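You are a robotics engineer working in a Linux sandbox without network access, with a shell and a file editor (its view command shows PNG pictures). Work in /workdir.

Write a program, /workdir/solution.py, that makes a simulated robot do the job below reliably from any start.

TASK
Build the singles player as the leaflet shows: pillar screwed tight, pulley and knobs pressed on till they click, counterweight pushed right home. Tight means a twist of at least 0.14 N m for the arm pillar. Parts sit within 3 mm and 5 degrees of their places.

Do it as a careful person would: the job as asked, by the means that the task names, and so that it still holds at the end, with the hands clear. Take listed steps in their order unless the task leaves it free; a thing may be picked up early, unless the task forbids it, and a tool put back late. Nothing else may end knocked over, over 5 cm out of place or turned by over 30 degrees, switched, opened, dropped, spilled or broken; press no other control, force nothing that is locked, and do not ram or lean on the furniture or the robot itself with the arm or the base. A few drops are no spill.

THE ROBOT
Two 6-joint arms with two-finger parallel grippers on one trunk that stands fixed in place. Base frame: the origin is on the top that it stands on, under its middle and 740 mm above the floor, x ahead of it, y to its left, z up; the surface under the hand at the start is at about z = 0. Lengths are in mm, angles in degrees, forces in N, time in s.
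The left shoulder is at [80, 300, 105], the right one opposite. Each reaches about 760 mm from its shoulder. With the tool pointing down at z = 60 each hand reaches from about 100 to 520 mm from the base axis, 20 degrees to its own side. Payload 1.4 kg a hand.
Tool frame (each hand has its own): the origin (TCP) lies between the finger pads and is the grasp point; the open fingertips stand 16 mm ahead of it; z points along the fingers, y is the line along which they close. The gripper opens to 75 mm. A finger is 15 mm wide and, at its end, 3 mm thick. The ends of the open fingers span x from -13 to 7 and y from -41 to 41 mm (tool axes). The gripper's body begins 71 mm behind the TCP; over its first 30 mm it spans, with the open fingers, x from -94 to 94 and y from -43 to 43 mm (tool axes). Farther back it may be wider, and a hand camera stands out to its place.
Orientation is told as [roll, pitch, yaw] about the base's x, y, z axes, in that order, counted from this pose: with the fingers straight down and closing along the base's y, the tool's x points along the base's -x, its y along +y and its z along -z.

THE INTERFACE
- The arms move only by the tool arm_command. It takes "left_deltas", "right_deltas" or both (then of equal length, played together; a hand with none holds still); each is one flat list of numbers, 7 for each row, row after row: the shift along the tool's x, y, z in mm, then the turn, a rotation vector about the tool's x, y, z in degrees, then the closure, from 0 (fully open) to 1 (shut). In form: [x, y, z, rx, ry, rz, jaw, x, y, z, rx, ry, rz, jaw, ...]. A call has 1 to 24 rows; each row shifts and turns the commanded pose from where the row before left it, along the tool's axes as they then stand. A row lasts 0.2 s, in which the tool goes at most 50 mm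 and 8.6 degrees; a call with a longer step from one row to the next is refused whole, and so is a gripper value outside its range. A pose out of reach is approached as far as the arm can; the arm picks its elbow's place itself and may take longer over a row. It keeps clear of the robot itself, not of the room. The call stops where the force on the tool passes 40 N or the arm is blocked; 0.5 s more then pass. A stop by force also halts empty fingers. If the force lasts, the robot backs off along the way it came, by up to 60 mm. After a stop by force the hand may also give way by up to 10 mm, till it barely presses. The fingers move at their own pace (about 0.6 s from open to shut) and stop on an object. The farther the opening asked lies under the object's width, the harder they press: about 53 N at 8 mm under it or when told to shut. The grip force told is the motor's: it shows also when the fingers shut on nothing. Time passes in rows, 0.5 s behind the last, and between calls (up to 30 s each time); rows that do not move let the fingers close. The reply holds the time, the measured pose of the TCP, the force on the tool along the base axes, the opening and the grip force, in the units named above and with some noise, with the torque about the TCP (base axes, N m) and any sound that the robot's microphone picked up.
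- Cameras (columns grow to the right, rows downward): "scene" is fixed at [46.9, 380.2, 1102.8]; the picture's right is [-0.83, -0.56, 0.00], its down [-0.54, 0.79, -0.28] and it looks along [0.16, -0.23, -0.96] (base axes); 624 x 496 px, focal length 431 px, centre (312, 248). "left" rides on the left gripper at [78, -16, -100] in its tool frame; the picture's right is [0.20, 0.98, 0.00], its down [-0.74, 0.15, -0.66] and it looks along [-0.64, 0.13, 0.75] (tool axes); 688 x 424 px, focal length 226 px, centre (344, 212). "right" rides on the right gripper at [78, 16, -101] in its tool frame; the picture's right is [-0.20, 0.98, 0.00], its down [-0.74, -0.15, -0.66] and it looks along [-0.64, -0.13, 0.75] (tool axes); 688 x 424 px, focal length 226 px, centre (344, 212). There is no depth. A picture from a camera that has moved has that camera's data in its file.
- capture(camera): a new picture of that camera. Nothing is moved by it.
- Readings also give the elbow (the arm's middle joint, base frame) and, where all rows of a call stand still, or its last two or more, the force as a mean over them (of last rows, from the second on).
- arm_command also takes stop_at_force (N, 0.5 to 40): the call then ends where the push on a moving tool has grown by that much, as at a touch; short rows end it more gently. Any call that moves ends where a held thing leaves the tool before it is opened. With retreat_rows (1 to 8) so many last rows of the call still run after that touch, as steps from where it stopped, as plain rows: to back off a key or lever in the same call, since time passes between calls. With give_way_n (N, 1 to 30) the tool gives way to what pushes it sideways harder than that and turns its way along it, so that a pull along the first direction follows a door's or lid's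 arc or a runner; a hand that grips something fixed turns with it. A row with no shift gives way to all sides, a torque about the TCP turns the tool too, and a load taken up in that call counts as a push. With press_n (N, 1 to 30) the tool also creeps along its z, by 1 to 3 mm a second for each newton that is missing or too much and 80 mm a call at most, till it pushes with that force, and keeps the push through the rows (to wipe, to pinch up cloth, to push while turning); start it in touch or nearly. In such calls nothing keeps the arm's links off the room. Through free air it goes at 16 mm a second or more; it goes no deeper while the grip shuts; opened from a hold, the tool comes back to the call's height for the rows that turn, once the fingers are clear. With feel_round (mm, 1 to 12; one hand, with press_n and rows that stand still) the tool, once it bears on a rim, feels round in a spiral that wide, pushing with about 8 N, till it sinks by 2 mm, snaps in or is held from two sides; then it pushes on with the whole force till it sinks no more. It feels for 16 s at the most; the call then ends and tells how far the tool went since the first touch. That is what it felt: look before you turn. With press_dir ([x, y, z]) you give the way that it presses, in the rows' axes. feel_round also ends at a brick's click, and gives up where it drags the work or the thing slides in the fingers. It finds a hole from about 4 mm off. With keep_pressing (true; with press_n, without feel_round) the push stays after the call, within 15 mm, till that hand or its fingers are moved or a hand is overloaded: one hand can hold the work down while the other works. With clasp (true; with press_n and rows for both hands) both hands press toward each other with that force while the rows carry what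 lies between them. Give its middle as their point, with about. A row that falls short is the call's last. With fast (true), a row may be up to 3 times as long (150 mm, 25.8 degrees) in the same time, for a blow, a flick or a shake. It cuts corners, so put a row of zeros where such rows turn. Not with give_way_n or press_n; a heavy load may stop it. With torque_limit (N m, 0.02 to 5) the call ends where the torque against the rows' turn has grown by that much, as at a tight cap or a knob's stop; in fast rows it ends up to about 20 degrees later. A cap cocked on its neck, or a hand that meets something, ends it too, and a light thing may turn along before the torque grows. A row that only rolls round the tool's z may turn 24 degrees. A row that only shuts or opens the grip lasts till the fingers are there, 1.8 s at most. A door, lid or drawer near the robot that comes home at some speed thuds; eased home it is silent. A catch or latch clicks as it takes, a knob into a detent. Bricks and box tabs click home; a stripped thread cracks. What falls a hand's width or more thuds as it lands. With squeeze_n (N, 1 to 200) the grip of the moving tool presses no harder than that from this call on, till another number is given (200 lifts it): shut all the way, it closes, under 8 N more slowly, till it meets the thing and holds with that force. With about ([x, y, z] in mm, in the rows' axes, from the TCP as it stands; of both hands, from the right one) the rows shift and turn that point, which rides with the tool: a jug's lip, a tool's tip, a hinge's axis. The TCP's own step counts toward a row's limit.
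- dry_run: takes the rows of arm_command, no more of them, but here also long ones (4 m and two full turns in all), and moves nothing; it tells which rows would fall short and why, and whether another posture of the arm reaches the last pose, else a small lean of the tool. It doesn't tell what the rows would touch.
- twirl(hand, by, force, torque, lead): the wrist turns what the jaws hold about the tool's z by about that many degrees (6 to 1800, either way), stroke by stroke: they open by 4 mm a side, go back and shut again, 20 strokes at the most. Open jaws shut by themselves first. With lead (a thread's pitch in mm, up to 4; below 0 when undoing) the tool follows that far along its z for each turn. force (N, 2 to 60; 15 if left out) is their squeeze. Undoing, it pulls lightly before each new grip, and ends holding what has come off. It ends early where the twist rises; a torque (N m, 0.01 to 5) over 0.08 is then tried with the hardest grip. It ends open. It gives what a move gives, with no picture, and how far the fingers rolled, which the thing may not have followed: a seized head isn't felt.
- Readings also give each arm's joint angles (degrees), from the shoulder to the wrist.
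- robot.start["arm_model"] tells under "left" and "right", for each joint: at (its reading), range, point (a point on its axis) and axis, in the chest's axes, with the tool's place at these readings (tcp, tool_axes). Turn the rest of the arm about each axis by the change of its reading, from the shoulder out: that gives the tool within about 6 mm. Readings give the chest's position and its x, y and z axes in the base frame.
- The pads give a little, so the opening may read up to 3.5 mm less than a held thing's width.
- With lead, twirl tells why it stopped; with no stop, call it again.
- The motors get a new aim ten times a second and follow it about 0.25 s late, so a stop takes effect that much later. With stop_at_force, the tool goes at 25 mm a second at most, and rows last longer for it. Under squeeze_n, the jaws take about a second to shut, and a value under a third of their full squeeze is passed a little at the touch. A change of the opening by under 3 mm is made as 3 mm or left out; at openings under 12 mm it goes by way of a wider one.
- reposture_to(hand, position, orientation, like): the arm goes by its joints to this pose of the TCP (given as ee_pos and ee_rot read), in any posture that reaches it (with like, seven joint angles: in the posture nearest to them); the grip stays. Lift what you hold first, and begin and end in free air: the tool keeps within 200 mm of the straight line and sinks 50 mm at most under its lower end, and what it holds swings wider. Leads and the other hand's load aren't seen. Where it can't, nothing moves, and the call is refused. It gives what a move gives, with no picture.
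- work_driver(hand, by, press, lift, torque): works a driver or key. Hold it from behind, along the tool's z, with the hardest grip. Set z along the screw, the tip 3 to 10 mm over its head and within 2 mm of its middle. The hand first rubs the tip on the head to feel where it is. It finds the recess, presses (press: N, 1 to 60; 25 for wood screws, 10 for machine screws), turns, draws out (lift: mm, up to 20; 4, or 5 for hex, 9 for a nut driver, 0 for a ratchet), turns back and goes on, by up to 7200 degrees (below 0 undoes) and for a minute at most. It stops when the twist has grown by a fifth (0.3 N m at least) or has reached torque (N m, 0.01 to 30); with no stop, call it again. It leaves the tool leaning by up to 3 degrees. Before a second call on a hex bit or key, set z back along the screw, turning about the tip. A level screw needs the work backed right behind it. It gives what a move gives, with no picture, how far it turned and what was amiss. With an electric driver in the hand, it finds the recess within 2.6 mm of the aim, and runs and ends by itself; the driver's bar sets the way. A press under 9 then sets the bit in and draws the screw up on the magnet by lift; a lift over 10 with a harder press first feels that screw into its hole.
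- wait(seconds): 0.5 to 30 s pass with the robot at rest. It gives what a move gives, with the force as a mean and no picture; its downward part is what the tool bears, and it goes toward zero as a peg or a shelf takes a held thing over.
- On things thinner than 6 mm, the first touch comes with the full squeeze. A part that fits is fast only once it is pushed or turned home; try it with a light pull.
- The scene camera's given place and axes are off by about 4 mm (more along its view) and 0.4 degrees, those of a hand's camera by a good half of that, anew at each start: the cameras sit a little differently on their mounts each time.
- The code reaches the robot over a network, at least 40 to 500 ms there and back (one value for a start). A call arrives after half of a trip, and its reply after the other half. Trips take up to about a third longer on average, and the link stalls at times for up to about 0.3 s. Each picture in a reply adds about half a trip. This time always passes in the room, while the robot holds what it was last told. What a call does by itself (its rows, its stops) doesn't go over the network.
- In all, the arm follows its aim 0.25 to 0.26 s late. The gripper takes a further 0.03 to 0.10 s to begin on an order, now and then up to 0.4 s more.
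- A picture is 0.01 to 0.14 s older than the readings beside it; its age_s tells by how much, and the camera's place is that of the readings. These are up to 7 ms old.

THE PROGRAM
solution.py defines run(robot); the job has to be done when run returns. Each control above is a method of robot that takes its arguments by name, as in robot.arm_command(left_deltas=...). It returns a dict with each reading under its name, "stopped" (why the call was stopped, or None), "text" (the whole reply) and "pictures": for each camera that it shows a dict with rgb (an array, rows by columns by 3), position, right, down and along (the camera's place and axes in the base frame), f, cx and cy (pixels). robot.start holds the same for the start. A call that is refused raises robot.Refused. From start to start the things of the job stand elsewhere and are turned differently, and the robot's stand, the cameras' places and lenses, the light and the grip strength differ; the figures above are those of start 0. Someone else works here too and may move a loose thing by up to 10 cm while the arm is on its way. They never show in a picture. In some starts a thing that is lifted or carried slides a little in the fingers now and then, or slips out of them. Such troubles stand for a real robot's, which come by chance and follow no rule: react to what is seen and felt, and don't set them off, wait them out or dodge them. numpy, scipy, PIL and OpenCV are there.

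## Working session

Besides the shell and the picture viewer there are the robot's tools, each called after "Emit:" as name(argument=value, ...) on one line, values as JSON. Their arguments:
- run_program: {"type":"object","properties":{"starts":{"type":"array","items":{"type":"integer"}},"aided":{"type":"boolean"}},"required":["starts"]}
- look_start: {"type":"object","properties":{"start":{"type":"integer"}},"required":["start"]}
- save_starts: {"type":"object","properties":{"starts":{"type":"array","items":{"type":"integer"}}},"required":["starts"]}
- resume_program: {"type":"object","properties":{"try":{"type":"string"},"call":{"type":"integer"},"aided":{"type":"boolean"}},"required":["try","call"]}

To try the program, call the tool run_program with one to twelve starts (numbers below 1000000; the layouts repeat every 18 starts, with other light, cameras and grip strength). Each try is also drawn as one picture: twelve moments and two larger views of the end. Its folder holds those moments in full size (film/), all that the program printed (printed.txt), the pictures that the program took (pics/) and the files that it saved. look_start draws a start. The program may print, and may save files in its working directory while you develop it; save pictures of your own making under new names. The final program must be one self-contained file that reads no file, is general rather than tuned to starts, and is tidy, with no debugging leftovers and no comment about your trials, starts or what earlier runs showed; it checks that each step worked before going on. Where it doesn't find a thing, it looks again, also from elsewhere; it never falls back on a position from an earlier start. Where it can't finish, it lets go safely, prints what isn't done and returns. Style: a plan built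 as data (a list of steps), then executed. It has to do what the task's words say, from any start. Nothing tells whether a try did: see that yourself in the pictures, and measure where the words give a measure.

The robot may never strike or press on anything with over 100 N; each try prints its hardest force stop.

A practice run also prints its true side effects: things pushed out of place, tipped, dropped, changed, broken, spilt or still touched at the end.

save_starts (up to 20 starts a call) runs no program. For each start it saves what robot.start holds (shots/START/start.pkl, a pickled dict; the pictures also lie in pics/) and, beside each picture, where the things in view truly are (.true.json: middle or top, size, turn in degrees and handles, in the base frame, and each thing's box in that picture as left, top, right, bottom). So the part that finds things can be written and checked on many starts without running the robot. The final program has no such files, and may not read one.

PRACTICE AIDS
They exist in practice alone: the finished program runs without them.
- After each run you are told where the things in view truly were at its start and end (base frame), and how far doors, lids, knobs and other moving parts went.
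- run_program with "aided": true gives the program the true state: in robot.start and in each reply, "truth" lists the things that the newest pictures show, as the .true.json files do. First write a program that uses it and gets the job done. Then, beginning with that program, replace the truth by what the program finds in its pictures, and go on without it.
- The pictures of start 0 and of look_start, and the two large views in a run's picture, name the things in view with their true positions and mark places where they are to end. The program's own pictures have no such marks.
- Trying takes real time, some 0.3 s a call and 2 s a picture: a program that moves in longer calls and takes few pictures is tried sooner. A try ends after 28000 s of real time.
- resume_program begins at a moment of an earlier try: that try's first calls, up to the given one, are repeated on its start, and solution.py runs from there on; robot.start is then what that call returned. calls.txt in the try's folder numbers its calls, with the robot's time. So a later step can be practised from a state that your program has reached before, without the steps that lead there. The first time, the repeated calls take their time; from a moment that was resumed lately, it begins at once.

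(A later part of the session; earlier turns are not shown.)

```bash
cd /workdir && cat src/c_sight.py src/d_arm.py
```

```text
# ---------------------------------------------------------------- pictures and model fitting

COARSE = (7, 5, 3.5, 2.3, 1.5, 1, .7, .6)       # how far off, in pixels, an edge is looked for, round by round
FINE = COARSE[2:]
SUPPORT = attrgetter('support')

# Colours as log(red / green), log(blue / green) and log(brightness / the mat's), with how far each strays.
COLOURS = {'table': ((.14, -.32, .1), (.055, .075, .28)),
           'blue': ((-.17, .17, 0), (.035, .035, .35)),
           'brown': ((.33, -.26, -.45), (.06, .08, .3)),
           'white': ((.02, -.04, .55), (.04, .06, .2)),
           'grey': ((-.01, 0, .05), (.05, .07, .28)),
           'black': ((-.02, .04, -1.1), (.07, .1, .4)),
           'red': ((1.05, -.07, -.25), (.25, .12, .35)),
           'orange': ((.65, -.58, -.1), (.12, .14, .35)),
           'yellow': ((.2, -1.15, -.2), (.12, .33, .55)),
           'cream': ((.06, -.22, .38), (.03, .05, .17))}
NAMES = list(COLOURS)
MISTAKEN = {('grey', 'white'): 1, ('grey', 'cream'): .2, ('grey', 'black'): .2, ('cream', 'white'): .9,
            ('cream', 'grey'): .3, ('black', 'grey'): .2, ('red', 'orange'): .3, ('orange', 'red'): .3}   # true, seen
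LIKENESS = np.array([[MISTAKEN.get((true, seen), true == seen) for true in NAMES] for seen in NAMES], np.float32)


class Camera:
    """One of the robot's cameras; the mat's blue in its first pictures sets its white balance."""

    def __init__(self, robot, name):
        self.robot, self.name = robot, name
        self.blues = [np.tile((-.15, .14, 4.9), (20, 1))]

    def capture(self):
        picture = self.robot.capture(camera=self.name)['pictures'][self.name]
        return View(picture, self.colour_names(picture['rgb']))

    def colour_names(self, rgb):
        """The nearest of COLOURS for each pixel."""
        smooth = cv2.GaussianBlur(rgb.astype(np.float32), (0, 0), .6) + 4
        r, g, b = np.log(smooth).transpose(2, 0, 1)
        tones = np.dstack([r - g, b - g, np.log(smooth.mean(2))])
        if len(self.blues) < 12:
            some = tones[::6, ::6].reshape(-1, 3)
            self.blues.append(some[(abs(some - self.blues[0][0]) < (.11, .11, .5)).all(1)])
        tones -= np.float32(np.median(np.vstack(self.blues), axis=0) - COLOURS['blue'][0])
        misses = [np.square(norm((tones - np.float32(mean)) / np.float32(stray))) + 2 * np.log(stray).sum()
                  for mean, stray in COLOURS.values()]
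        return np.where(smooth.min(2) > 224, NAMES.index('white'), np.argmin(misses, axis=0)).astype(np.uint8)


def camera_pose(picture):
    T = shift(*picture['position'])
    T[:3, :3] = Rotation.from_matrix(np.c_[picture['right'], picture['down'], picture['along']]).as_matrix()
    return T


class View:
    """A picture with its camera's pose and the parts of the robot that screen it."""

    def __init__(self, picture, names):
        self.rgb, self.names, self.T = picture['rgb'], names, camera_pose(picture)
        self.lab = cv2.cvtColor(self.rgb.astype(np.float32) / 255, cv2.COLOR_RGB2Lab)
        self.focal, self.centre = picture['f'], np.array([picture['cx'], picture['cy']]) - .5
        self.size = np.array(self.rgb.shape[1::-1])
        self.screens = []

    @property
    def eye(self):
        return self.T[:3, 3]

    def pixels(self, points):
        p = unmove(self.T, points)
        return self.centre + self.focal * p[..., :2] / np.maximum(p[..., 2:], 1e-3)

    def rays(self, pixels):
        flat = (pixels - self.centre) / self.focal
        return np.concatenate([flat, np.ones_like(flat[..., :1])], -1) @ self.T[:3, :3].T

    def sees(self, points, screens=(), own=()):
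        pixels = self.pixels(points)
        seen = np.flatnonzero(((pixels > 3) & (pixels < self.size - 4)).all(1))
        for solids, grow in ((own, 0), ([*self.screens, *screens], 1.3)):
            for solid in self.in_line(solids, points[seen]):
                seen = seen[~solid.hides(self.eye, points[seen], grow)]
        return np.bincount(seen, minlength=len(points)) > 0

    def in_line(self, solids, points):
        """Those solids that may lie between the eye and the points."""
        if not len(solids) or not len(points):
            return []
        to = np.array([solid.centre for solid in solids]) - self.eye
        middle = points.mean(0)
        ray = middle - self.eye
        share = np.clip(to @ ray / (ray @ ray), 0, 1)
        near = norm(to - share[:, None] * ray) < norm(points - middle).max() + 2 + np.array([s.radius for s in solids])
        return itertools.compress(solids, near)

    def evidence(self, colour, against, stride):
        """Far points behind a grid of pixels, with +1 where the colour shows and -1 where it plainly doesn't."""
        v, u = np.mgrid[stride // 2:self.size[1]:stride, stride // 2:self.size[0]:stride].reshape(2, -1)
        names = self.names[v, u]
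        votes = 1. * (names == NAMES.index(colour)) - np.isin(names, [NAMES.index(name) for name in against])
        far = self.eye + 3000 * self.rays(np.c_[u, v])
        on_table = TABLE.hides(self.eye, far) | (colour == 'white')
        keep = (votes != 0) & on_table & self.sees(self.eye + (far - self.eye) * .3)
        return far[keep], votes[keep]

    def contrast(self, solids, screens):
        """How much more the solids' colours show inside their outline than round it; None if they are out of sight."""
        dots = dots_of(solids)
        corners = self.pixels(dots)
        low, high = np.clip([corners.min(0) - 9, corners.max(0) + 9], 0, self.size - 1).astype(int)
        stride = int(np.sqrt(np.prod(high - low)) / 45) + 1
        v, u = np.mgrid[low[1]:high[1]:stride, low[0]:high[0]:stride].reshape(2, -1)
        rays, likeness = unit(self.rays(np.c_[u, v])), LIKENESS[self.names[v, u]]
        near, far = self.eye + rays * norm(dots.mean(0) - self.eye), self.eye + 3000 * rays
        inside, close, around = (np.array([solid.hides(self.eye, far, grow) for solid in solids]) for grow in (-1, 2, 7))
        own = np.array([likeness[:, NAMES.index(solid.colour)] for solid in solids])
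        shown = inside.any(0) & self.sees(near, screens)
        beside = around.any(0) & ~close.any(0) & self.sees(near)
        if shown.sum() < max(8, .3 * inside.any(0).sum()) or beside.sum() < 8:
            return None
        return (own * inside).max(0)[shown].mean() - (own * around).max(0)[beside].mean()

    def steps(self, pixels, along, across, reach):
        """Where the colour steps, looking across an edge from each pixel, and how much each step counts."""
        offsets = np.arange(-reach - 1, reach + 1.01, .5)
        grid = pixels[:, None] + offsets[:, None] * across[:, None]
        colours = sum(cv2.remap(self.lab, np.float32(grid + side * along[:, None]), None, cv2.INTER_CUBIC,
                                borderMode=cv2.BORDER_REPLICATE) for side in (-1, 0, 1)) / 3
        slope = norm((colours[:, 2:] - colours[:, :-2]) * (1, 1.5, 1.5))
        before, here, after = slope[:, :-2], slope[:, 1:-1], slope[:, 2:]
        peak = (here >= before) & (here > after) & (here > 1.5)
        where = offsets[2:-2] + peak * .25 * (before - after) / np.minimum(before - 2 * here + after, -1e-6)
        return where, peak * here ** 2.5 / (here ** 2 + 36)


@dataclass
class Fit:
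    pose: np.ndarray
    support: float      # the share of the model's visible edges that the pictures show
    count: int          # how many points of its edges were in view
    info: np.ndarray    # how firmly the pictures fix the pose


def fit(views, solids, X, spread, about=None, rounds=COARSE, screens=(), swell=1e-4):
    """Moves a model from the pose X till its edges lie on those in the pictures.

    `spread` tells how far it may shift and turn along the axes of the frame `about`,
    and `swell` by what share the thing may look larger or smaller than its model.
    """
    about = shift(*move(X, solids[0].middle)) if about is None else about
    prior, total, change = np.diag(1 / np.square([*spread, swell])), np.zeros(7), np.zeros(7)
    for blur in rounds:
        found, model = [], placed(solids, X)
        for view in views:
            points, ways = (np.vstack(a) for a in zip(*(solid.edges(view.eye) for solid in model)))
            seen = view.sees(points, screens, model)
            if seen.sum() < 5:
                continue
            points, pixels = points[seen], view.pixels(points[seen])
            along = unit(view.pixels(points + .1 * ways[seen]) - pixels)
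            across = np.c_[-along[:, 1], along[:, 0]]
            p = unmove(view.T, points)
            pull = np.c_[across, -(across * p[:, :2]).sum(1) / p[:, 2]] * view.focal / p[:, 2:]
            pull = pull @ view.T[:3, :3].T
            growth = (pull * (points - move(X, solids[0].middle))).sum(1)
            pull = pull @ about[:3, :3]
            found.append((np.c_[pull, np.radians(np.cross(unmove(about, points), pull)), growth],
                          *view.steps(pixels, along, across, np.ceil(2.5 * blur))))
        if not found:
            return Fit(X, 0., 0, np.zeros((6, 6)))
        J, where, worth = (np.vstack(a) for a in zip(*found))
        change[:6] = 0
        for _ in range(4):
            weights = worth * np.exp(-.5 * np.square((where - (J @ change)[:, None]) / blur))
            mass = weights.sum(1)
            sure = mass / (mass + .5)
            weighted = J.T * sure / (4 * blur ** 2)
            misses = (weights * where).sum(1) / (mass + 1e-9)
            change = np.linalg.solve(weighted @ J + prior, weighted @ misses - prior @ total)
        total[:6] += change[:6]
        X = about @ twist(change[:6]) @ inv(about) @ X
    return Fit(X, sure.mean(), len(sure), (weighted @ J)[:6, :6])


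def best_of(score, start, spread, rounds=9, tries=50):
    """Where the score is highest, by a shrinking random search."""
    random = np.random.default_rng(0)
    best, spread = np.array([start], float), np.array(spread, float)
    for _ in range(rounds):
        guesses = np.vstack([best, best.mean(0) + spread * random.normal(size=(tries, len(spread)))])
        best = guesses[np.argsort([-score(guess) for guess in guesses])[:8]]
        spread = .4 * spread + .6 * best.std(0)
    return best[0]


# ---------------------------------------------------------------- the arms

LOW = np.array([-148., -88, 2, -88, 2, -118])
HIGH = np.array([173., 118, 175, 88, 178, 118])
PLAY = np.array([.3, .7, .47, .34, .35, .4])       # how far friction lets each joint trail its command
STIFFNESS = np.array([80., 80, 80, 10, 10, 10])    # of the joints, in N m a radian
# How an arm differs from its readings: joint offsets, the sag of three joints, the shift and tilt of its foot.
USUAL_ERRORS = np.array([0, 0, .2, 0, 0, 0, .43, .13, .45, 0, 0, 0, -.1, -.7])
ERROR_SPREAD = np.array([1, 1, 1, 4, 3, 3, .2, .25, .3, 15, 10, 5, .5, .6])
PARKED = np.array([-50., -25, 100, 75, 90, 0])
FLEX = .2           # mm a newton that the arm bends without its readings telling
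OPEN = 75.
GRIPPER = shift(-44, 0, -166.3) @ ry(180)

FINGER = np.array([(7.5, 0, 15.5), (-4, 0, 15.5), (-18, 0, 0), (-45, 0, -36), (-60, 0, -65), (8, 0, -65),
                   (7.5, 3, 15.5), (-4, 3, 15.5), (7.5, 7.6, -10), (8, 25, -55), (8, 25, -70), (-60, 25, -65)])
FINGERS = [Solid(FINGER * (1, side, 1)) for side in (1, -1)]
HAND = [Box((-94, -50, -105), (10, 50, -68), step=50), Box((-82, -38, -205), (-6, 38, -105), step=50)]
CAMERA_BODY = np.array([(x, y, z) for x in (62, 94) for y in (-33, 1) for z in (-84, -120)]
                       + [(0, y, z) for y in (-10, 10) for z in (-118, -145)])
LINKS = [rod(50, -105, 45), Box((-36, -40, 30), (36, 40, 300), step=50),
         Solid([(x, y, z) for y in (-42, 42) for x, z in ((-38, -36), (-38, 96), (40, -36), (280, 25), (280, 96))]),
         Solid([(x, y, z) for y in (-42, 42)
                for x, z in ((-40, -105), (-40, 30), (40, 30), (90, -36), (90, -110))])]

# Edges of the left gripper's two fingers that its camera sees, as from the finger's inner face.
FINGER_EDGES = {-1: [((6.8, -2.1, 14.7), (6, -7.1, -11.2)), ((6, -7.1, -11.2), (7.2, -24.5, -55.5)),
                     ((7.8, -24.7, -62.3), (8, -4.8, -62.3)), ((-3.1, .9, 13.6), (-21.1, .7, -10.3)),
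                     ((-21.1, .7, -10.3), (-40.3, .7, -52.6))],
                1: [((6.7, 2.5, 14.7), (5.9, 7.7, -10)), ((5.9, 7.7, -10), (7.3, 23.4, -53.3)),
                    ((6.6, -.7, 14.1), (7.4, 2.6, -54.2)), ((-18.7, .5, .6), (-43.1, .5, -33.8)),
                    ((7.8, -29.9, -64.2), (7.8, 22.1, -64.1))]}


class Wires(Solid):
    """Lines that show in a picture but screen nothing."""

    def hides(self, eye, points, grow=0.):
        return np.zeros(len(points), bool)


def fingers(width):
    return [finger.moved(shift(y=side * width / 2)) for finger, side in zip(FINGERS, (1, -1))]


def read_pose(position, orientation):
    return shift(*position) @ rz(orientation[2]) @ ry(orientation[1]) @ rx(orientation[0]) @ ry(180)


class Arm:
    """One arm: its kinematics as read and as calibrated, and moves that allow for its soft joints."""

    def __init__(self, robot, name):
        self.robot, self.name, self.side = robot, name, 1 if name == 'left' else -1
        self.camera, self.camera_body = Camera(robot, name), Solid(CAMERA_BODY * (1, self.side, 1))
        self.errors = USUAL_ERRORS
        self.droop = np.zeros(6)        # the middle of each joint's play
        self.strain = np.zeros(6)       # how far the command leads each joint for the sake of a push
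        self.jaw, self.heard = OPEN, ''
        self.take(robot.start)
        self.aim, self.home = self.frames(self.q)[-1], self.q
        self.rated_mount = self.mount = inv(self.aim) @ camera_pose(robot.start['pictures'][name])

    # Kinematics

    def frames(self, q):
        """The links' poses and the tool's, going by the readings alone."""
        foot = shift(60, 300 * self.side, 105) @ rz(-self.side * q[0])
        upper = foot @ shift(20) @ ry(q[1])
        fore = upper @ shift(z=264) @ ry(q[2] - 90)
        wrist = fore @ shift(245, 0, 60) @ ry(q[3] - 90)
        tool = wrist @ shift(z=-74) @ rx(self.side * (q[4] - 90)) @ rz(self.side * q[5]) @ GRIPPER
        return foot, upper, fore, wrist, tool

    def joints(self, T):
        """The inverse of frames, or None beyond the arm's length."""
        T = T @ inv(GRIPPER)
        wrist = T[:3, 3] - (60, 300 * self.side, 105)
        azimuth = heading(wrist)
        M = rz(-azimuth) @ T
        pitch = np.arctan2(M[0, 2], M[2, 2])
        angles = self.elbow(norm(wrist[:2]) - 20 + 74 * np.sin(pitch), wrist[2] + 74 * np.cos(pitch))
        if angles is None:
            return None
        return np.array([-self.side * azimuth, *angles, np.degrees(pitch) - sum(angles) + 180,
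                         90 - self.side * np.degrees(np.arcsin(M[1, 2])), self.side * heading(M[1, 1::-1])])

    @staticmethod
    def elbow(out, up):
        """The shoulder's and the elbow's angle that put the forearm's end there."""
        fore = np.hypot(245, 60)
        cosine = (out ** 2 + up ** 2 - 264 ** 2 - fore ** 2) / (2 * 264 * fore)
        if abs(cosine) > .99:
            return None
        bend = np.arccos(cosine)
        return np.degrees([np.arctan2(out, up) - np.arctan2(fore * np.sin(bend), 264 + fore * cosine),
                           bend + np.arctan2(60, 245)])

    def offsets(self, q, errors):
        """How far the joints truly stand from their readings."""
        upper, fore, hand = np.radians(np.cumsum(q[1:4]) - (0, 90, 180))
        wrist = -1.04 * np.sin(hand)
        elbow = .1 * wrist + .44 * np.cos(fore) + .11 * np.sin(fore)
        return errors[:6] + np.r_[0, errors[6:9] * (elbow + .8 * np.sin(upper), elbow, wrist), 0, 0]

    def footing(self, errors):
        return shift(60, 300 * self.side) @ twist(np.r_[errors[9:], 0]) @ shift(-60, -300 * self.side)

    def tool(self, q=None, errors=None):
        """Where the tool truly is."""
        q, errors = self.q if q is None else q, self.errors if errors is None else errors
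        return self.footing(errors) @ self.frames(q + self.offsets(q, errors))[-1]

    def solve(self, T, spare=1.5):
        """The readings at which the tool truly is at T, or None if that is too near a joint's limit."""
        true = self.joints(inv(self.footing(self.errors)) @ T)
        if true is None:
            return None
        q = true - self.offsets(true - self.errors[:6], self.errors)
        return q if (q > LOW + spare).all() and (q < HIGH - spare).all() else None

    def body(self, q=None, width=None):
        """The solids of the hand, and those of the links."""
        q = self.q if q is None else q
        *links, tool = self.footing(self.errors) @ self.frames(q + self.offsets(q, self.errors))
        hand = placed([*fingers(self.width if width is None else width), *HAND, self.camera_body], tool)
        return hand, [link.moved(T) for link, T in zip(LINKS, links)]

    # Commands

    def take(self, reply):
        self.q = self.joints(read_pose(reply[self.name + '_ee_pos'], reply[self.name + '_ee_rot']))
        self.width, self.force = reply[self.name + '_width'], np.array(reply[self.name + '_force'])
        self.torque = np.array(reply[self.name + '_torque'])
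        self.stopped, self.text = reply['stopped'], reply['text']
        self.heard += self.text

    def resign(self):
        """Gives up the commanded pose for the one that was reached, as the robot does after a stop."""
        self.aim, self.strain = self.frames(self.q)[-1], np.zeros(6)

    def send(self, aims, **options):
        """Commands these poses of the tool, in the readings' terms, one a row."""
        rows = []
        for aim in aims:
            step = untwist(inv(self.aim) @ aim)
            for left in range(int(max(norm(step[:3]) / 49, norm(step[3:]) / 8.4)) + 1, 0, -1):
                step = untwist(inv(self.aim) @ aim) / left
                rows.append([*step, 1 - self.jaw / OPEN])
                self.aim = self.aim @ twist(step)
        for i in range(0, len(rows), 24):
            self.take(self.robot.arm_command(**{self.name + '_deltas': np.ravel(rows[i:i + 24]).tolist()}, **options))
            if self.stopped or 'out of reach' in self.text:
                self.resign() if self.stopped else self.recentre()
                return False
        return True

    def allows(self, path, last):
        """Whether the robot, which keeps well clear of itself, would go through the path's last postures."""
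        picks = np.unique(np.linspace(0, len(path) - 1, 20).round().astype(int))
        aims = [self.aim, *(self.frames(path[i])[-1] for i in picks)]
        rows = [[*untwist(inv(a) @ b), 1 - self.jaw / OPEN] for a, b in zip(aims, aims[1:])]
        try:
            text = self.robot.dry_run(**{self.name + '_deltas': np.ravel(rows).tolist()})['text']
        except self.robot.Refused:
            return True
        short = re.search(r'short: row ([\d, ]+)', text)
        return not short or picks[int(re.findall(r'\d+', short[1])[-1]) - 1] < len(path) - last

    def cramped(self, q):
        """Whether the hand comes near the arm's own foot or the mast."""
        hand, links = self.body(q, OPEN)
        return Obstacles(links[:2] + STAND[:3]).room(hand, 36, 36) < 36

    def drive(self, path, strain=None, **options):
        """Takes the joints along a path, leading each by its play and, in touch, by the strain that it is to bear."""
        lead, at = np.clip(self.joints(self.aim) - self.q + self.droop - self.strain, -PLAY, PLAY) - self.droop, self.q
        self.strain = np.zeros(6) if strain is None else strain
        way, run, aims = np.zeros(6), np.zeros(6), []
        for q in path:
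            moving = abs(q - at) > .04
            now = np.where(moving, np.sign(q - at), way)
            run = np.where(now == way, run, 0) + moving * abs(q - at)
            lead = np.where(moving, now * PLAY - self.droop, lead)
            way, at = now, np.where(moving, q, at)
            aims.append(self.frames(np.clip(at + lead + self.strain, LOW + .2, HIGH - .2))[-1])
        done = self.send(aims, **options)
        if done and strain is None:
            self.droop += .4 * (run > .8) * (self.q - self.joints(self.aim) + way * PLAY - self.droop)
        return done

    def nudge(self, goal):
        """A small correction, made with the joints that can make it most exactly."""
        now = self.tool()
        lead = self.joints(self.aim) - self.q + self.droop
        J = np.array([untwist(inv(now) @ self.tool(self.q + row)) for row in np.eye(6)]).T
        scale = np.array([1, 1, 1, .8, .8, .8])
        J, miss = J * scale[:, None], untwist(inv(now) @ goal) * scale
        best = None
        for used in itertools.product((0, 1), repeat=6):
            A = J * used
            change = np.linalg.solve(A.T @ A + .3 * np.eye(6), A.T @ miss)
            doubt = np.where(lead * np.sign(change) > .3 * PLAY, .1, .2)
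            cost = np.square(miss - A @ change).sum() + np.square(A * doubt).sum()
            if best is None or cost < best[0]:
                best = cost, change
        way = np.sign(best[1])
        lead = np.where(way == 0, np.clip(lead, -.5 * PLAY, .5 * PLAY), way * np.maximum(lead * way, .65 * PLAY))
        return self.send([self.frames(np.clip(self.q + best[1] + lead - self.droop, LOW + .2, HIGH - .2))[-1]])

    def straight(self, goal, start=None, step=20.):
        """The joints' path for a straight move, or None if it leaves the arm's reach."""
        start = self.tool() if start is None else start
        v = untwist(inv(start) @ goal)
        n = int(max(norm(v[:3]) / step, norm(v[3:]) / 5)) + 1
        path = [self.solve(start @ twist(v * t), .3) for t in np.r_[np.arange(1, n) / n, 1 - .2 / n, 1]]
        return None if any(q is None for q in path) else path

    def strain_for(self, force):
        """How far the command must lead each joint for the tool to push with that force."""
        levers = np.array([self.tool(self.q + row)[:3, 3] for row in np.eye(6)]) - self.tool()[:3, 3]
        return np.degrees(np.degrees(levers / 1000) @ force / STIFFNESS)

    def glide(self, goal, step=20., force=None):
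        """Moves the tool straight to the goal, pushing there with the force if one is given."""
        path = self.straight(goal, step=step)
        if path is None:
            raise Trouble(f'the {self.name} arm cannot reach there')
        if not self.drive(path, None if force is None else self.strain_for(force)) and force is None:
            raise Trouble(f'the {self.name} arm was stopped: {self.stopped}')

    def settle(self, goal, within):
        """Corrects the tool's pose in free air till it is within so many mm of the goal."""
        for _ in range(5):
            miss = untwist(inv(goal) @ self.tool())
            if norm(miss[:3]) < within and norm(miss[3:]) < 1.2:
                break
            if not self.nudge(goal):
                raise Trouble(f'the {self.name} arm was stopped: {self.stopped}')

    def push(self, goal, way, most, beyond=1.5):
        """Goes on along `way` till it is past the goal, hears a snap or pushes with `most`.

        The tool keeps the goal's orientation but follows whatever guides it sideways. Gives how far it stays short.
        """
        force, was, self.heard = 0., None, ''
        for _ in range(25):
            at = self.tool()[:3, 3]
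            short = (goal[:3, 3] - at) @ way + FLEX * force
            if was is not None:
                force = max(0., force + .7 * (stride - was + short))
                if short < -beyond or force > most or self.stopped or self.snapped:
                    break
            stride, was = np.clip(short + 3, 5, 5 if was is None else 9), short
            self.glide(shift(*at + stride * way - goal[:3, 3]) @ goal, 4, force * way)
        return short

    @property
    def snapped(self):
        return bool(re.search(r'heard:.*(snap|click)', self.heard))

    def ease(self):
        """Ends a push where the tool stands."""
        self.drive([self.q] * 2, np.zeros(6))

    def recentre(self):
        """Makes the present pose the commanded one, after a call that has moved the command by itself."""
        roll, pitch, yaw = Rotation.from_matrix((self.frames(self.q)[-1] @ ry(180))[:3, :3]).as_euler('xyz', degrees=True)
        self.resign()
        self.take(self.robot.reposture_to(hand=self.name, position=self.aim[:3, 3].tolist(), orientation=[roll, pitch, yaw]))

    def grip(self, width, **options):
        self.jaw = float(np.clip(width, 0, OPEN))
        self.send([self.aim], **options)

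    # The hand's camera

    def look(self, beside):
        view = self.camera.capture()
        view.arm, view.q, view.width, view.beside = self, self.q, self.width, beside
        self.aim_view(view)
        return view

    def aim_view(self, view):
        hand, links = self.body(view.q, view.width)
        view.T, view.screens = self.tool(view.q) @ self.mount, hand[:-1] + links[:2] + view.beside

    def find_mount(self, views):
        """Measures how the camera sits on the hand, from the open fingers in its pictures."""
        lines = [(np.array(line) + (0, side * OPEN / 2, 0)) * (1, self.side, 1)
                 for side, edges in FINGER_EDGES.items() for line in edges]
        views = [copy.copy(view) for view in views]
        for view in views:
            view.T, view.screens = self.rated_mount, []
        wires = [Wires(np.vstack(lines), lines=lines, step=2.5)]
        fits = [fit(views, wires, shift(x, y), (2.5, 2.5, 2.5, .2, .2, .2), self.rated_mount, FINE)
                for x in (-2.5, 2.5) for y in (-2, 2)]
        self.mount = inv(max(fits, key=SUPPORT).pose) @ self.rated_mount
```

```bash
cd /workdir && cat src/e_cell.py src/f_find.py
```

```text
# ---------------------------------------------------------------- the work cell: what stands where, and ways through it

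FLAT = (12, 12, .01, .01, .01, 3)       # the spread for a thing that lies level at a known height
GROUND = ('table', 'blue')
Sighting = namedtuple('Sighting', 'view name pose weight support')


def joint_path(arm, stations, step, swing):
    """Joint angles from station to station, slowing down at each."""
    path = []
    for a, b in zip(stations, stations[1:]):
        points = np.array([arm.frames(a + (b - a) * t)[-1][:3, 3] for t in np.linspace(0, 1, 4)])
        n = int(max(norm(np.diff(points, axis=0)).sum() / step, norm(b - a) / swing)) + 2
        t = np.arange(1, n + 1) / n
        path += list(a + (b - a) * (t - .12 * np.sin(2 * np.pi * t))[:, None])
    return path


def raised(arm, q, lift):
    """A posture like q with the hand higher; it draws in and tips outward as the joints demand."""
    foot, _, _, wrist, _ = arm.frames(q)
    out, _, up = unmove(foot, wrist[:3, 3]) + (-20, 0, lift)
    angles = arm.elbow(min(out, np.sqrt(max(500 ** 2 - up ** 2, 0))), up) if lift else None
    return q if angles is None else np.clip(np.r_[q[0], angles, q[1:4].sum() - angles.sum(), q[4:]], LOW + 2, HIGH - 2)


class Cell:
    def __init__(self, robot):
        self.robot = robot
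        self.arms = [Arm(robot, 'left'), Arm(robot, 'right')]
        self.mat = self.plinth = self.leaflet = None
        self.loose = {}         # where the parts lie that are not built in
        self.built = []         # the steps that are done
        self.views = []         # the pictures that serve the calibration
        self.random = np.random.default_rng(0)

    def other(self, arm):
        return self.arms[arm is self.arms[0]]

    def assembly(self):
        return [solid for step in self.built for solid in placed(step.part.solids, self.plinth @ step.seat)]

    def fixtures(self):
        return [*placed(PLINTH, self.plinth), *self.assembly(), *placed(CRADLE, self.mat),
                *placed(LEAFLET, self.leaflet), *STAND]

    def things(self, but=None):
        """The solids of all that stands on the mat and the table."""
        return self.fixtures() + [solid for part, X in self.loose.items() if part is not but
                                  for solid in placed(part.solids, X)]

    def on_mat(self, points):
        """How far inside the mat's edge these points lie."""
        beyond = abs(unmove(self.mat, points)[..., :2]) - MAT[0].posts[0]
        return MAT[0].rounded - norm(np.maximum(beyond, 0)) - np.minimum(beyond.max(-1), 0)

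    def ground(self, points):
        """The height of what a thing would rest on, at or under these points."""
        spots = np.asarray(points) * (1, 1, 0)
        return np.select([PLINTH[0].moved(self.plinth).gap(spots + 30 * UP) < 0,
                          CRADLE[0].moved(self.mat).gap(spots + 10 * UP) < 0, self.on_mat(spots) > 0],
                         [PLINTH_TOP, CRADLE_BED, MAT_TOP])

    def laid(self, part, attitude, spot):
        """The part's pose if it rests in that attitude with its middle over the spot."""
        X = shift(*spot[:2] - part.middle(attitude)[:2]) @ attitude
        return shift(z=float(self.ground(part.middle(X))) - part.lowest(X)) @ X

    def lies_flat(self, part, X, margin):
        """Whether the part keeps that far from the mat's edge."""
        inside = self.on_mat(dots_of(placed(part.solids, X)))
        return inside.min() > margin or inside.max() < -margin

    def obstacles(self, arm, but=None, parked=False):
        hand, links = self.other(arm).body(PARKED if parked else None)
        return Obstacles([TABLE, *placed(MAT, self.mat), *self.things(but), *hand, *links])

    def room(self, arm, q, obstacles, enough, load=(), width=None):
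        """The least gap between the arm, with what it holds, and all else."""
        hand, links = arm.body(q, width)
        movers = hand + placed(load, arm.tool(q))
        least = obstacles.room(movers + links[1:], enough)
        return least if least < 0 else Obstacles(links[:2]).room(movers, least)

    def route(self, arm, goal, load=(), margin=14.):
        """Stations in joint space that lead to the goal clear of everything."""
        obstacles, ends = self.obstacles(arm), (arm.q, goal)
        spots = [arm.tool(q)[:3, 3] for q in ends]
        snug = [self.room(arm, q, obstacles, margin, load) - 1.5 for q in ends]

        def free(stations, margin):
            path = joint_path(arm, stations, 9, 2.5)
            for i in np.argsort(np.arange(len(path)) % 5, kind='stable'):
                at = arm.tool(path[i])[:3, 3]
                need = min(margin, *(gap + max(0, norm(at - spot) - 35) / 4 for gap, spot in zip(snug, spots)))
                if self.room(arm, path[i], obstacles, need, load) < need:
                    return False
            return not any(arm.cramped(q) for q in path[::3]) or arm.allows(path, len(path) - 2)

        def arches():
            for lift in (0, 20, 45, 80, 130, 190):
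                top = max(spot[2] for spot in spots) + lift
                for lifts in ((lift, lift), [top - spot[2] for spot in spots]):
                    yield [arm.q, *(raised(arm, q, up) for q, up in zip(ends, lifts) if up > 1), goal]

        def detours():
            for _ in range(60):
                first, last = (raised(arm, q, self.random.uniform(20, 200)) for q in ends)
                between = self.random.normal(np.r_[(first[0] + last[0]) / 2, PARKED[1:]], (15, 15, 20, 15, 20, 50))
                yield [arm.q, first, np.clip(between, LOW + 3, HIGH - 3), last, goal]

        for ways, share in ((arches, 1), (arches, .6), (detours, .6), (arches, .3), (detours, .3)):
            for stations in ways():
                if free(stations, margin * share):
                    return stations
        raise Trouble(f'the {arm.name} arm finds no free way')

    def travel(self, arm, goal, load=(), margin=14.):
        if not arm.drive(joint_path(arm, self.route(arm, goal, load, margin), 36, 7)):
            raise Trouble(f'the {arm.name} arm was stopped on its way')

    def park(self, arm):
        if abs(arm.q - PARKED).max() > 3:
            self.travel(arm, PARKED)

    def look(self, arm):
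        return arm.look(sum(self.other(arm).body(), []))

    def overview(self):
        view = Camera(self.robot, 'scene').capture()
        view.screens = [solid for arm in self.arms for solid in sum(arm.body(), [])]
        return view

    # Finding the big things

    def find_flat(self, views, solids, against, z, spread, turns):
        """Where a big thing of one colour lies, from the patch of that colour."""
        proofs = [(view.eye, *view.evidence(solids[0].colour, against, 7)) for view in views]
        spots = np.vstack([eye + (far - eye)[votes > 0] * ((z - eye[2]) / (far[votes > 0, 2:] - eye[2]))
                           for eye, far, votes in proofs])
        if len(spots) < 20:
            raise Trouble(f'nothing {solids[0].colour} is in sight')

        def score(v):
            solid = solids[0].moved(shift(v[0], v[1], z) @ rz(v[2]))
            return sum(votes[solid.hides(eye, far)].sum() for eye, far, votes in proofs)

        x, y, yaw = max((best_of(score, (*np.median(spots, axis=0)[:2], yaw), spread) for yaw in turns), key=score)
        return shift(x, y, z) @ rz(yaw)

    def find_leaflet(self, views):
        proofs = [(view.eye, *view.evidence('white', GROUND + ('black',), 9)) for view in views]

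        def pose(v):
            return levelled(self.mat, 0) @ shift(183 + np.clip(v[0], -25, 25), v[1]) @ rz(np.clip(v[2], -5, 5))

        def score(v):
            solid = LEAFLET[0].moved(pose(v))
            return sum(votes[solid.hides(eye, far)].sum() for eye, far, votes in proofs)

        self.leaflet = pose(best_of(score, (0, 0, 0), (5, 70, 1))) @ shift(-6)     # rather too near than too far

    def get_bearings(self):
        """Lifts the arms, looks about, and finds the mat, the plinth and the leaflet roughly."""
        for arm in self.arms:
            arm.drive(joint_path(arm, [arm.q, raised(arm, arm.q, 90), np.r_[arm.q[0], PARKED[1:]]], 36, 7))
        for azimuth in (35, -5, PARKED[0]):
            for arm in self.arms:
                arm.drive(joint_path(arm, [arm.q, np.r_[azimuth, PARKED[1:]]], 36, 7))
                self.views.append(self.look(arm))
        views = [*self.views, self.overview()]
        self.mat = self.find_flat(views, MAT, ['table'], MAT_TOP, (25, 70, 4), (0,))
        self.plinth = self.find_flat(views, PLINTH, GROUND, PLINTH_TOP, (30, 30, 20), (0, 60, 120))
        self.find_leaflet(views)

    # Calibration

    def lookouts(self, arm):
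        """Many postures that keep the hand high, each with its camera's pose."""
        found = []
        for q in self.random.uniform((-110, -45, 50, 25, 50, -112), (110, 45, 130, 85, 130, 112), (9000, 6)):
            tool = arm.tool(q)
            camera = tool @ arm.mount
            if 140 < tool[2, 3] < 300 and tool[2, 2] < -.65 and camera[2, 2] < -.45 and camera[2, 3] > 200:
                found.append((q, camera))
        return found

    @staticmethod
    def in_frame(camera, points):
        """Which points a hand's camera at that pose has in its picture, past the gripper."""
        p = unmove(camera, points)
        across, down = abs(p[..., 0]) / np.maximum(p[..., 2], 1), p[..., 1] / np.maximum(p[..., 2], 1)
        return (across < 1.4) & (abs(down) < .86) & ((down < -.15) | (across > .9))

    def calibration_postures(self, arm, count):
        """Postures as unlike as can be that all show the plinth from nearby."""
        corners = move(self.plinth, [(x, y, 0) for x in (-125, 0, 125) for y in (-100, 0, 100)])
        rated = sorted(self.lookouts(arm), key=lambda pair: norm(pair[1][:3, 3] - self.plinth[:3, 3])
                       - 45 * self.in_frame(pair[1], corners).sum())
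        obstacles = self.obstacles(arm, parked=True)
        pool = np.array(list(itertools.islice(
            (q for q, _ in rated if self.room(arm, q, obstacles, 45) >= 45), 150)))
        chosen = [pool[0]]
        while len(chosen) < count:
            apart = [norm((pool - q) / (1.5, 1, 1, 1, 1, 3)) for q in chosen]
            chosen.append(pool[np.argmax(np.min(apart, axis=0))])
        return sorted(chosen, key=lambda q: q[5])

    def sighting(self, view, name, rough):
        """The plinth's or the mat's pose in a picture's own frame, with the weight that it deserves."""
        solids, X = {'plinth': (PLINTH, self.plinth), 'mat': (MAT, self.mat)}[name]
        screens = placed(PLINTH[:1] * (name == 'mat'), self.plinth) + placed(LEAFLET, self.leaflet) + STAND
        if rough:
            far, votes = view.evidence('brown', GROUND, 9)

            def tried(v, X=X):
                return view.T @ twist(np.r_[0, 0, 0, v[:3]]) @ inv(view.T) @ shift(*v[3:5]) @ X @ rz(v[5])

            usual = np.array([3, 3, 3, 12, 12, 4])
            X = tried(best_of(lambda v: votes[solids[0].moved(tried(v)).hides(view.eye, far)].sum()
                              - np.square(v / usual).sum(), 0 * usual, usual))
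        spread = (12, 12, 12, 2, 2, 2) if rough else (5, 5, 5, 1, 1, 1)
        seen = fit([view], solids, X, spread, view.T, screens=screens)
        scatter = np.linalg.inv(seen.info + 1e-5 * np.eye(6)) + np.diag(np.repeat((.5, .15), 3) ** 2)
        return Sighting(view, name, inv(view.T) @ seen.pose, np.linalg.cholesky(np.linalg.inv(scatter)).T,
                        seen.support * (seen.count > 60))

    def adjust(self, sightings):
        """Finds the arms' errors and the plinth's and mat's places that explain the sightings best."""
        sightings = [seen for seen in sightings if seen.support > .45]
        if len({seen.view.arm for seen in sightings}) < 2:
            raise Trouble('the plinth was not seen well enough')

        def unpack(x):
            return ({arm: x[14 * i:14 * i + 14] for i, arm in enumerate(self.arms)},
                    {'plinth': shift(*x[28:30], PLINTH_TOP) @ rz(x[30]), 'mat': shift(*x[31:33], MAT_TOP) @ rz(x[33])})

        def misses(x):
            errors, marks = unpack(x)
            out = [weight @ untwist(inv(view.arm.tool(view.q, errors[view.arm]) @ view.arm.mount)
                                    @ marks[name] @ inv(pose)) for view, name, pose, weight, _ in sightings]
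            out = [miss / np.sqrt(1 + norm(miss) / 6) for miss in out]
            for arm in self.arms:
                drift = arm.tool(arm.home, errors[arm]) - arm.frames(arm.home)[-1]
                out += [(errors[arm] - USUAL_ERRORS) / ERROR_SPREAD, drift[:3, 3] / 4]
            return np.concatenate(out)

        start = np.concatenate([*(arm.errors for arm in self.arms),
                                *((X[0, 3], X[1, 3], heading(X[:, 0])) for X in (self.plinth, self.mat))])
        errors, marks = unpack(least_squares(misses, start, x_scale='jac', ftol=1e-4).x)
        self.plinth, self.mat = marks['plinth'], marks['mat']
        for arm in self.arms:
            arm.errors = errors[arm]
        for view in self.views:
            view.arm.aim_view(view)

    def calibrate(self):
        for arm in self.arms:
            for q in self.calibration_postures(arm, 6):
                self.travel(arm, q, margin=40)
                self.views.append(self.look(arm))
            self.travel(arm, PARKED, margin=40)
        self.work_out_errors()

    def work_out_errors(self):
        for arm in self.arms:
            arm.find_mount([view for view in self.views if view.arm is arm])
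        for view in self.views:
            view.arm.aim_view(view)
        either_way = []
        for self.plinth in (self.plinth, self.plinth @ rz(180)):
            either_way.append((self.plinth, [self.sighting(view, 'plinth', True) for view in self.views]))
        self.plinth, sightings = max(either_way, key=lambda way: sum(seen.support for seen in way[1]))
        self.adjust(sightings)
        self.mat = self.find_flat(self.views[::2], MAT, ['table'], MAT_TOP, (25, 70, 4), (0,))
        self.mat = fit(self.views[::2], MAT, self.mat, FLAT, screens=self.things()).pose
        self.find_leaflet(self.views)
        for _ in range(2):
            self.adjust([self.sighting(view, name, False) for view in self.views for name in ('plinth', 'mat')])


# ---------------------------------------------------------------- finding the loose parts

SEARCH_ORDER = [PLATTER, TONE_ARM, HUB, ADAPTER, IDLER, BEARING, VOLUME_KNOB, SPEED_KNOB, PULLEY, WEIGHT, REST, PILLAR]
Pattern = namedtuple('Pattern', 'ways steps levels colours weights')
Find = namedtuple('Find', 'merit pose')
MERIT = attrgetter('merit')
PLAUSIBLE, SURE = .56, .74      # merits of a find


class Chart:
    """The colours that the pictures agree on, on a grid at two heights over the ground."""
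    PITCH, LEVELS = 2.5, (4., 12.)

    def __init__(self, cell, views, spots):
        self.corner = spots.min(0)[:2] - 110
        counts = ((np.ptp(spots, axis=0)[:2] + 220) / self.PITCH).astype(int)
        flat = self.corner + self.PITCH * np.moveaxis(np.indices(counts), 0, -1)
        floor = np.dstack([flat, cell.ground(np.dstack([flat, 0 * flat[..., 0]]))])
        self.points = np.array([floor + level * UP for level in self.LEVELS])
        points, screens = self.points.reshape(-1, 3), cell.fixtures()
        votes = np.zeros((len(points), len(NAMES)), np.float32)
        on_table = (abs(points[:, 1] - cell.mat[1, 3]) < TABLE_END) & (points[:, 0] > -55)
        for view in views:
            near = np.flatnonzero(on_table & (norm(points - view.eye) < 600))
            near = near[view.sees(points[near], screens)]
            u, v = view.pixels(points[near]).round().astype(int).T
            votes[near, view.names[v, u]] += np.square(300 / norm(points[near] - view.eye))
        self.shares = (votes @ LIKENESS / (votes.sum(1, keepdims=True) + .1)).reshape(*self.points.shape[:3], -1)

    def blank(self, solids):
        """Wipes out what these solids account for."""
        for solid in solids:
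            near = norm(self.points - solid.centre) < solid.radius + 4
            near[near] = solid.gap(self.points[near]) < 4
            self.shares[near] = 0

    def pattern(self, part, attitude):
        """Points in the part, which count for it, and points round it, which count against it."""
        solids = placed(part.solids, shift(*-part.middle(attitude)[:2], -part.lowest(attitude)) @ attitude)
        reach = norm(dots_of(solids)[:, :2]).max() + 8
        grid = np.array(list(itertools.product(*[np.arange(-reach, reach, 2.)] * 2, self.LEVELS)))
        gaps = np.array([solid.gap(grid) for solid in solids])
        colours = np.array([NAMES.index(solid.colour) for solid in solids])[gaps.argmin(0)]
        zones, present, rows = ((gaps.min(0) < -1, 1), (abs(gaps.min(0) - 5.5) < 2, -.7)), np.unique(colours), []
        for colour, (where, weight) in itertools.product(present, zones):
            points = np.random.default_rng(0).permutation(grid[where & (colours == colour)])[:80]
            rows += [(x, y, self.LEVELS.index(z), colour, weight / len(points) / len(present)) for x, y, z in points]
        rows = np.array(rows)
        turns = [rz(yaw) for yaw in part.yaws(attitude, 5 if part.folds else 15)]
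        steps = np.array([np.round(rows[:, :2] @ T[:2, :2].T / self.PITCH) for T in turns]).astype(int)
        return Pattern([T @ attitude for T in turns], steps, *rows[:, 2:4].T.astype(int), rows[:, 4])

    def rough_match(self, pattern):
        """How well the pattern matches at each cell, on average over its turns."""
        reach, match = abs(pattern.steps).max(), 0
        for level, colour in set(zip(pattern.levels, pattern.colours)):
            own = (pattern.levels == level) & (pattern.colours == colour)
            kernel = np.zeros((2 * reach + 1,) * 2, np.float32)
            np.add.at(kernel, tuple(np.moveaxis(pattern.steps[:, own] + reach, -1, 0)), pattern.weights[own])
            match += cv2.filter2D(self.shares[level, ..., colour], -1, kernel, borderType=cv2.BORDER_CONSTANT)
        return match / len(pattern.ways)

    def best_turns(self, pattern, cells):
        """The turns of the pattern that match best at any of these cells, as (score, attitude, spot)."""
        at = np.clip(cells[:, None] + pattern.steps[:, None], 0, np.array(self.shares.shape[1:3]) - 1)
        scores = self.shares[pattern.levels, at[..., 0], at[..., 1], pattern.colours] @ pattern.weights
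        best = scores.max(1)
        tops = [k for k in np.argsort(-best) if best[k] >= max(best[k - 1], best[(k + 1) % len(best)])][:3]
        return [(best[k], pattern.ways[k], self.corner + self.PITCH * cells[scores[k].argmax()]) for k in tops]

    def guesses(self, part):
        """The likeliest places of the part, each as a list of the attitudes and spots to try there."""
        patterns = [self.pattern(part, attitude) for attitude in part.attitudes()]
        match = np.max([self.rough_match(pattern) for pattern in patterns], axis=0)
        peaks = np.argwhere((match == cv2.dilate(match, np.ones((11, 11)))) & (match > max(.02, .3 * match.max())))
        around, places = np.array(list(itertools.product(range(-3, 4), repeat=2))), []
        for peak in sorted(peaks, key=lambda peak: -match[tuple(peak)])[:30]:
            options = [option for pattern in patterns for option in self.best_turns(pattern, peak + around)]
            top = max(score for score, _, _ in options)
            places.append((top, [(way, spot) for score, way, spot in options if score > .7 * top]))
        return [options for top, options in sorted(places, key=lambda place: -place[0]) if top > .1]


class Finder(Cell):
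    def open_spots(self):
        """A grid over the table, where a part might lie."""
        spots = np.array(list(itertools.product(range(-50, 560, 30), range(-570, 571, 30), [0.])))
        spots += np.c_[0 * spots[:, 0], self.mat[1, 3] + 0 * spots[:, 0], 0 * spots[:, 0]]
        spots[:, 2] = self.ground(spots) + 10
        return spots[np.min([solid.gap(spots) for solid in self.fixtures()], axis=0) > 6]

    def clearness(self, arm, q, spots):
        """How well the arm's camera shows each spot from that posture, from 0 to 1."""
        camera = arm.tool(q) @ arm.mount
        rays = unmove(camera, spots)
        steep = (camera[2, 3] - spots[:, 2]) / norm(rays)
        worth = self.in_frame(camera, spots) * np.minimum(330 / norm(rays) * np.minimum(steep + .3, 1), 1) ** 3
        seen = np.flatnonzero(worth > .1)
        for solid in [*placed(PLINTH[:1], self.plinth), *STAND[:3], *arm.body(q)[1][:2], self.other(arm).body(PARKED)[1][0]]:
            worth[seen] *= ~solid.hides(camera[:3, 3], spots[seen], 8)
        return worth

    def survey(self, spots, known=()):
        """Takes pictures till each spot has been seen well from two places, counting the known ones."""
        lack = 1.3 - sum(self.clearness(view.arm, view.q, spots) for view in known) * np.ones(len(spots))
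        offers = [(arm, q, self.clearness(arm, q, spots)) for arm in self.arms for q, _ in self.lookouts(arm)]
        obstacles, chosen = {arm: self.obstacles(arm, parked=True) for arm in self.arms}, []
        while len(chosen) < 14:
            gains = [np.minimum(worth, np.maximum(lack, 0)) @ np.maximum(lack, 0) for _, _, worth in offers]
            if max(gains) < min(1.5, len(spots) / 20):
                break
            arm, q, worth = offers.pop(np.argmax(gains))
            if self.room(arm, q, obstacles[arm], 45) >= 45 and not arm.cramped(q):
                chosen.append((arm, q))
                lack -= worth
        views = []
        for arm in self.arms:
            for q in sorted((q for own, q in chosen if own is arm), key=lambda q: q[0]):
                self.park(self.other(arm))
                self.travel(arm, q, margin=40)
                views.append(self.look(arm))
        return views

    def refind_plinth(self):
        """Finds the plinth after it has been moved."""
        was = self.plinth
        views = self.survey(move(was, [(x, y, 12) for x in range(-210, 211, 60) for y in range(-180, 181, 60)]))
        rough = self.find_flat(views, PLINTH, GROUND, PLINTH_TOP, (30, 30, 20), heading(was[:, 0]) + np.r_[-60, 0, 60])
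        model = PLINTH + placed(self.assembly(), inv(was))
        self.plinth = max((fit(views, model, rough @ rz(yaw), FLAT) for yaw in (0, 180)), key=SUPPORT).pose

    def rated(self, views, part, seen, screens):
        """A fit's merit, by the part's edges and by its colours."""
        contrasts = [view.contrast(placed(part.solids, seen.pose), screens) for view in views]
        contrasts = [value for value in contrasts if value is not None]
        return .65 * seen.support + .35 * np.mean(contrasts) if contrasts and seen.count >= 40 else 0.

    def settled(self, views, part, attitude, spot, rounds):
        """The part's best fit near the spot, lying flat or leaning off the mat's edge."""
        X, screens = self.laid(part, attitude, spot), self.things(part)
        middle, starts = part.middle(X), [(X, (6, 6, 1.5, .05, .05, 10))]
        over, radius = -self.on_mat(middle), part.width(0) / 2
        if part.folds and not self.lies_flat(part, X, 0):
            starts.append((X, (6, 6, 4, 3, 3, 10)))
        elif -5 < over < radius + 3:
            inward = heading([self.on_mat(middle + way) - self.on_mat(middle - way) for way in np.eye(3)[:2]])
            tip = rz(inward) @ ry(-np.degrees(np.arctan2(MAT_TOP, radius + max(over, 0)))) @ rz(-inward)
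            Y = shift(*middle) @ tip @ shift(*-middle) @ X
            starts.append((shift(z=-part.lowest(Y)) @ Y, (6, 6, 2, 6, 6, 6)))
        fits = [fit(views, part.solids, Y, spread, rounds=rounds, screens=screens, swell=.015) for Y, spread in starts]
        seen = fits[np.argmax([f.support - .04 * leans for leans, f in enumerate(fits)])]
        return Find(self.rated(views, part, seen, screens) - .03 * (X[2, 2] < .5), seen.pose)

    def find(self, part, views, chart):
        """The best of the fits at the places that the chart suggests."""
        best = Find(0., None)
        for place in chart.guesses(part):
            middle = part.middle(self.laid(part, *place[0]))
            showing = [view for view in views if view.sees(middle[None], self.things())[0]]
            nearest = sorted(showing, key=lambda view: norm(view.eye - middle))[:4]
            best = max(best, *(self.settled(nearest, part, *guess, COARSE[2:6]) for guess in place), key=MERIT)
            if best.merit > SURE:
                break
        return best

    def seek(self, parts, around=None, known=()):
        """Looks for these parts, the large ones first: round the given point, and then all over the table."""
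        for reach in [160] * (around is not None) + [None] * 2:
            spots = self.open_spots()
            spots = spots[norm(spots - around * (1, 1, 0)) < reach] if reach else spots
            views, known = [*known, *self.survey(spots, known)], ()
            chart = Chart(self, views, spots)
            chart.blank([solid for part, X in self.loose.items() for solid in placed(part.solids, X)])
            for part in sorted(parts, key=SEARCH_ORDER.index):
                merit, X = self.find(part, views, chart)
                if merit > PLAUSIBLE:
                    self.loose[part] = X
                    chart.blank(placed(part.solids, X))
            parts = [part for part in parts if part not in self.loose]
            if not parts:
                break

    def study(self, view, part):
        """Corrects a loose part's pose by a close picture, or forgets it if the part is not there."""
        X = self.loose[part]
        attitude, spot = untilted(X), part.middle(X)
        best = self.settled([view], part, attitude, spot, COARSE)
        if best.merit < SURE or part is REST:
            finds = [self.settled([view], part, rz(yaw) @ attitude, spot, COARSE) for yaw in part.yaws(attitude, 30)]
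            best = max(finds, key=MERIT)
        if best.merit < PLAUSIBLE:
            del self.loose[part]
            raise Trouble(f'the {part.name} is not where it was')
        self.loose[part] = best.pose
```

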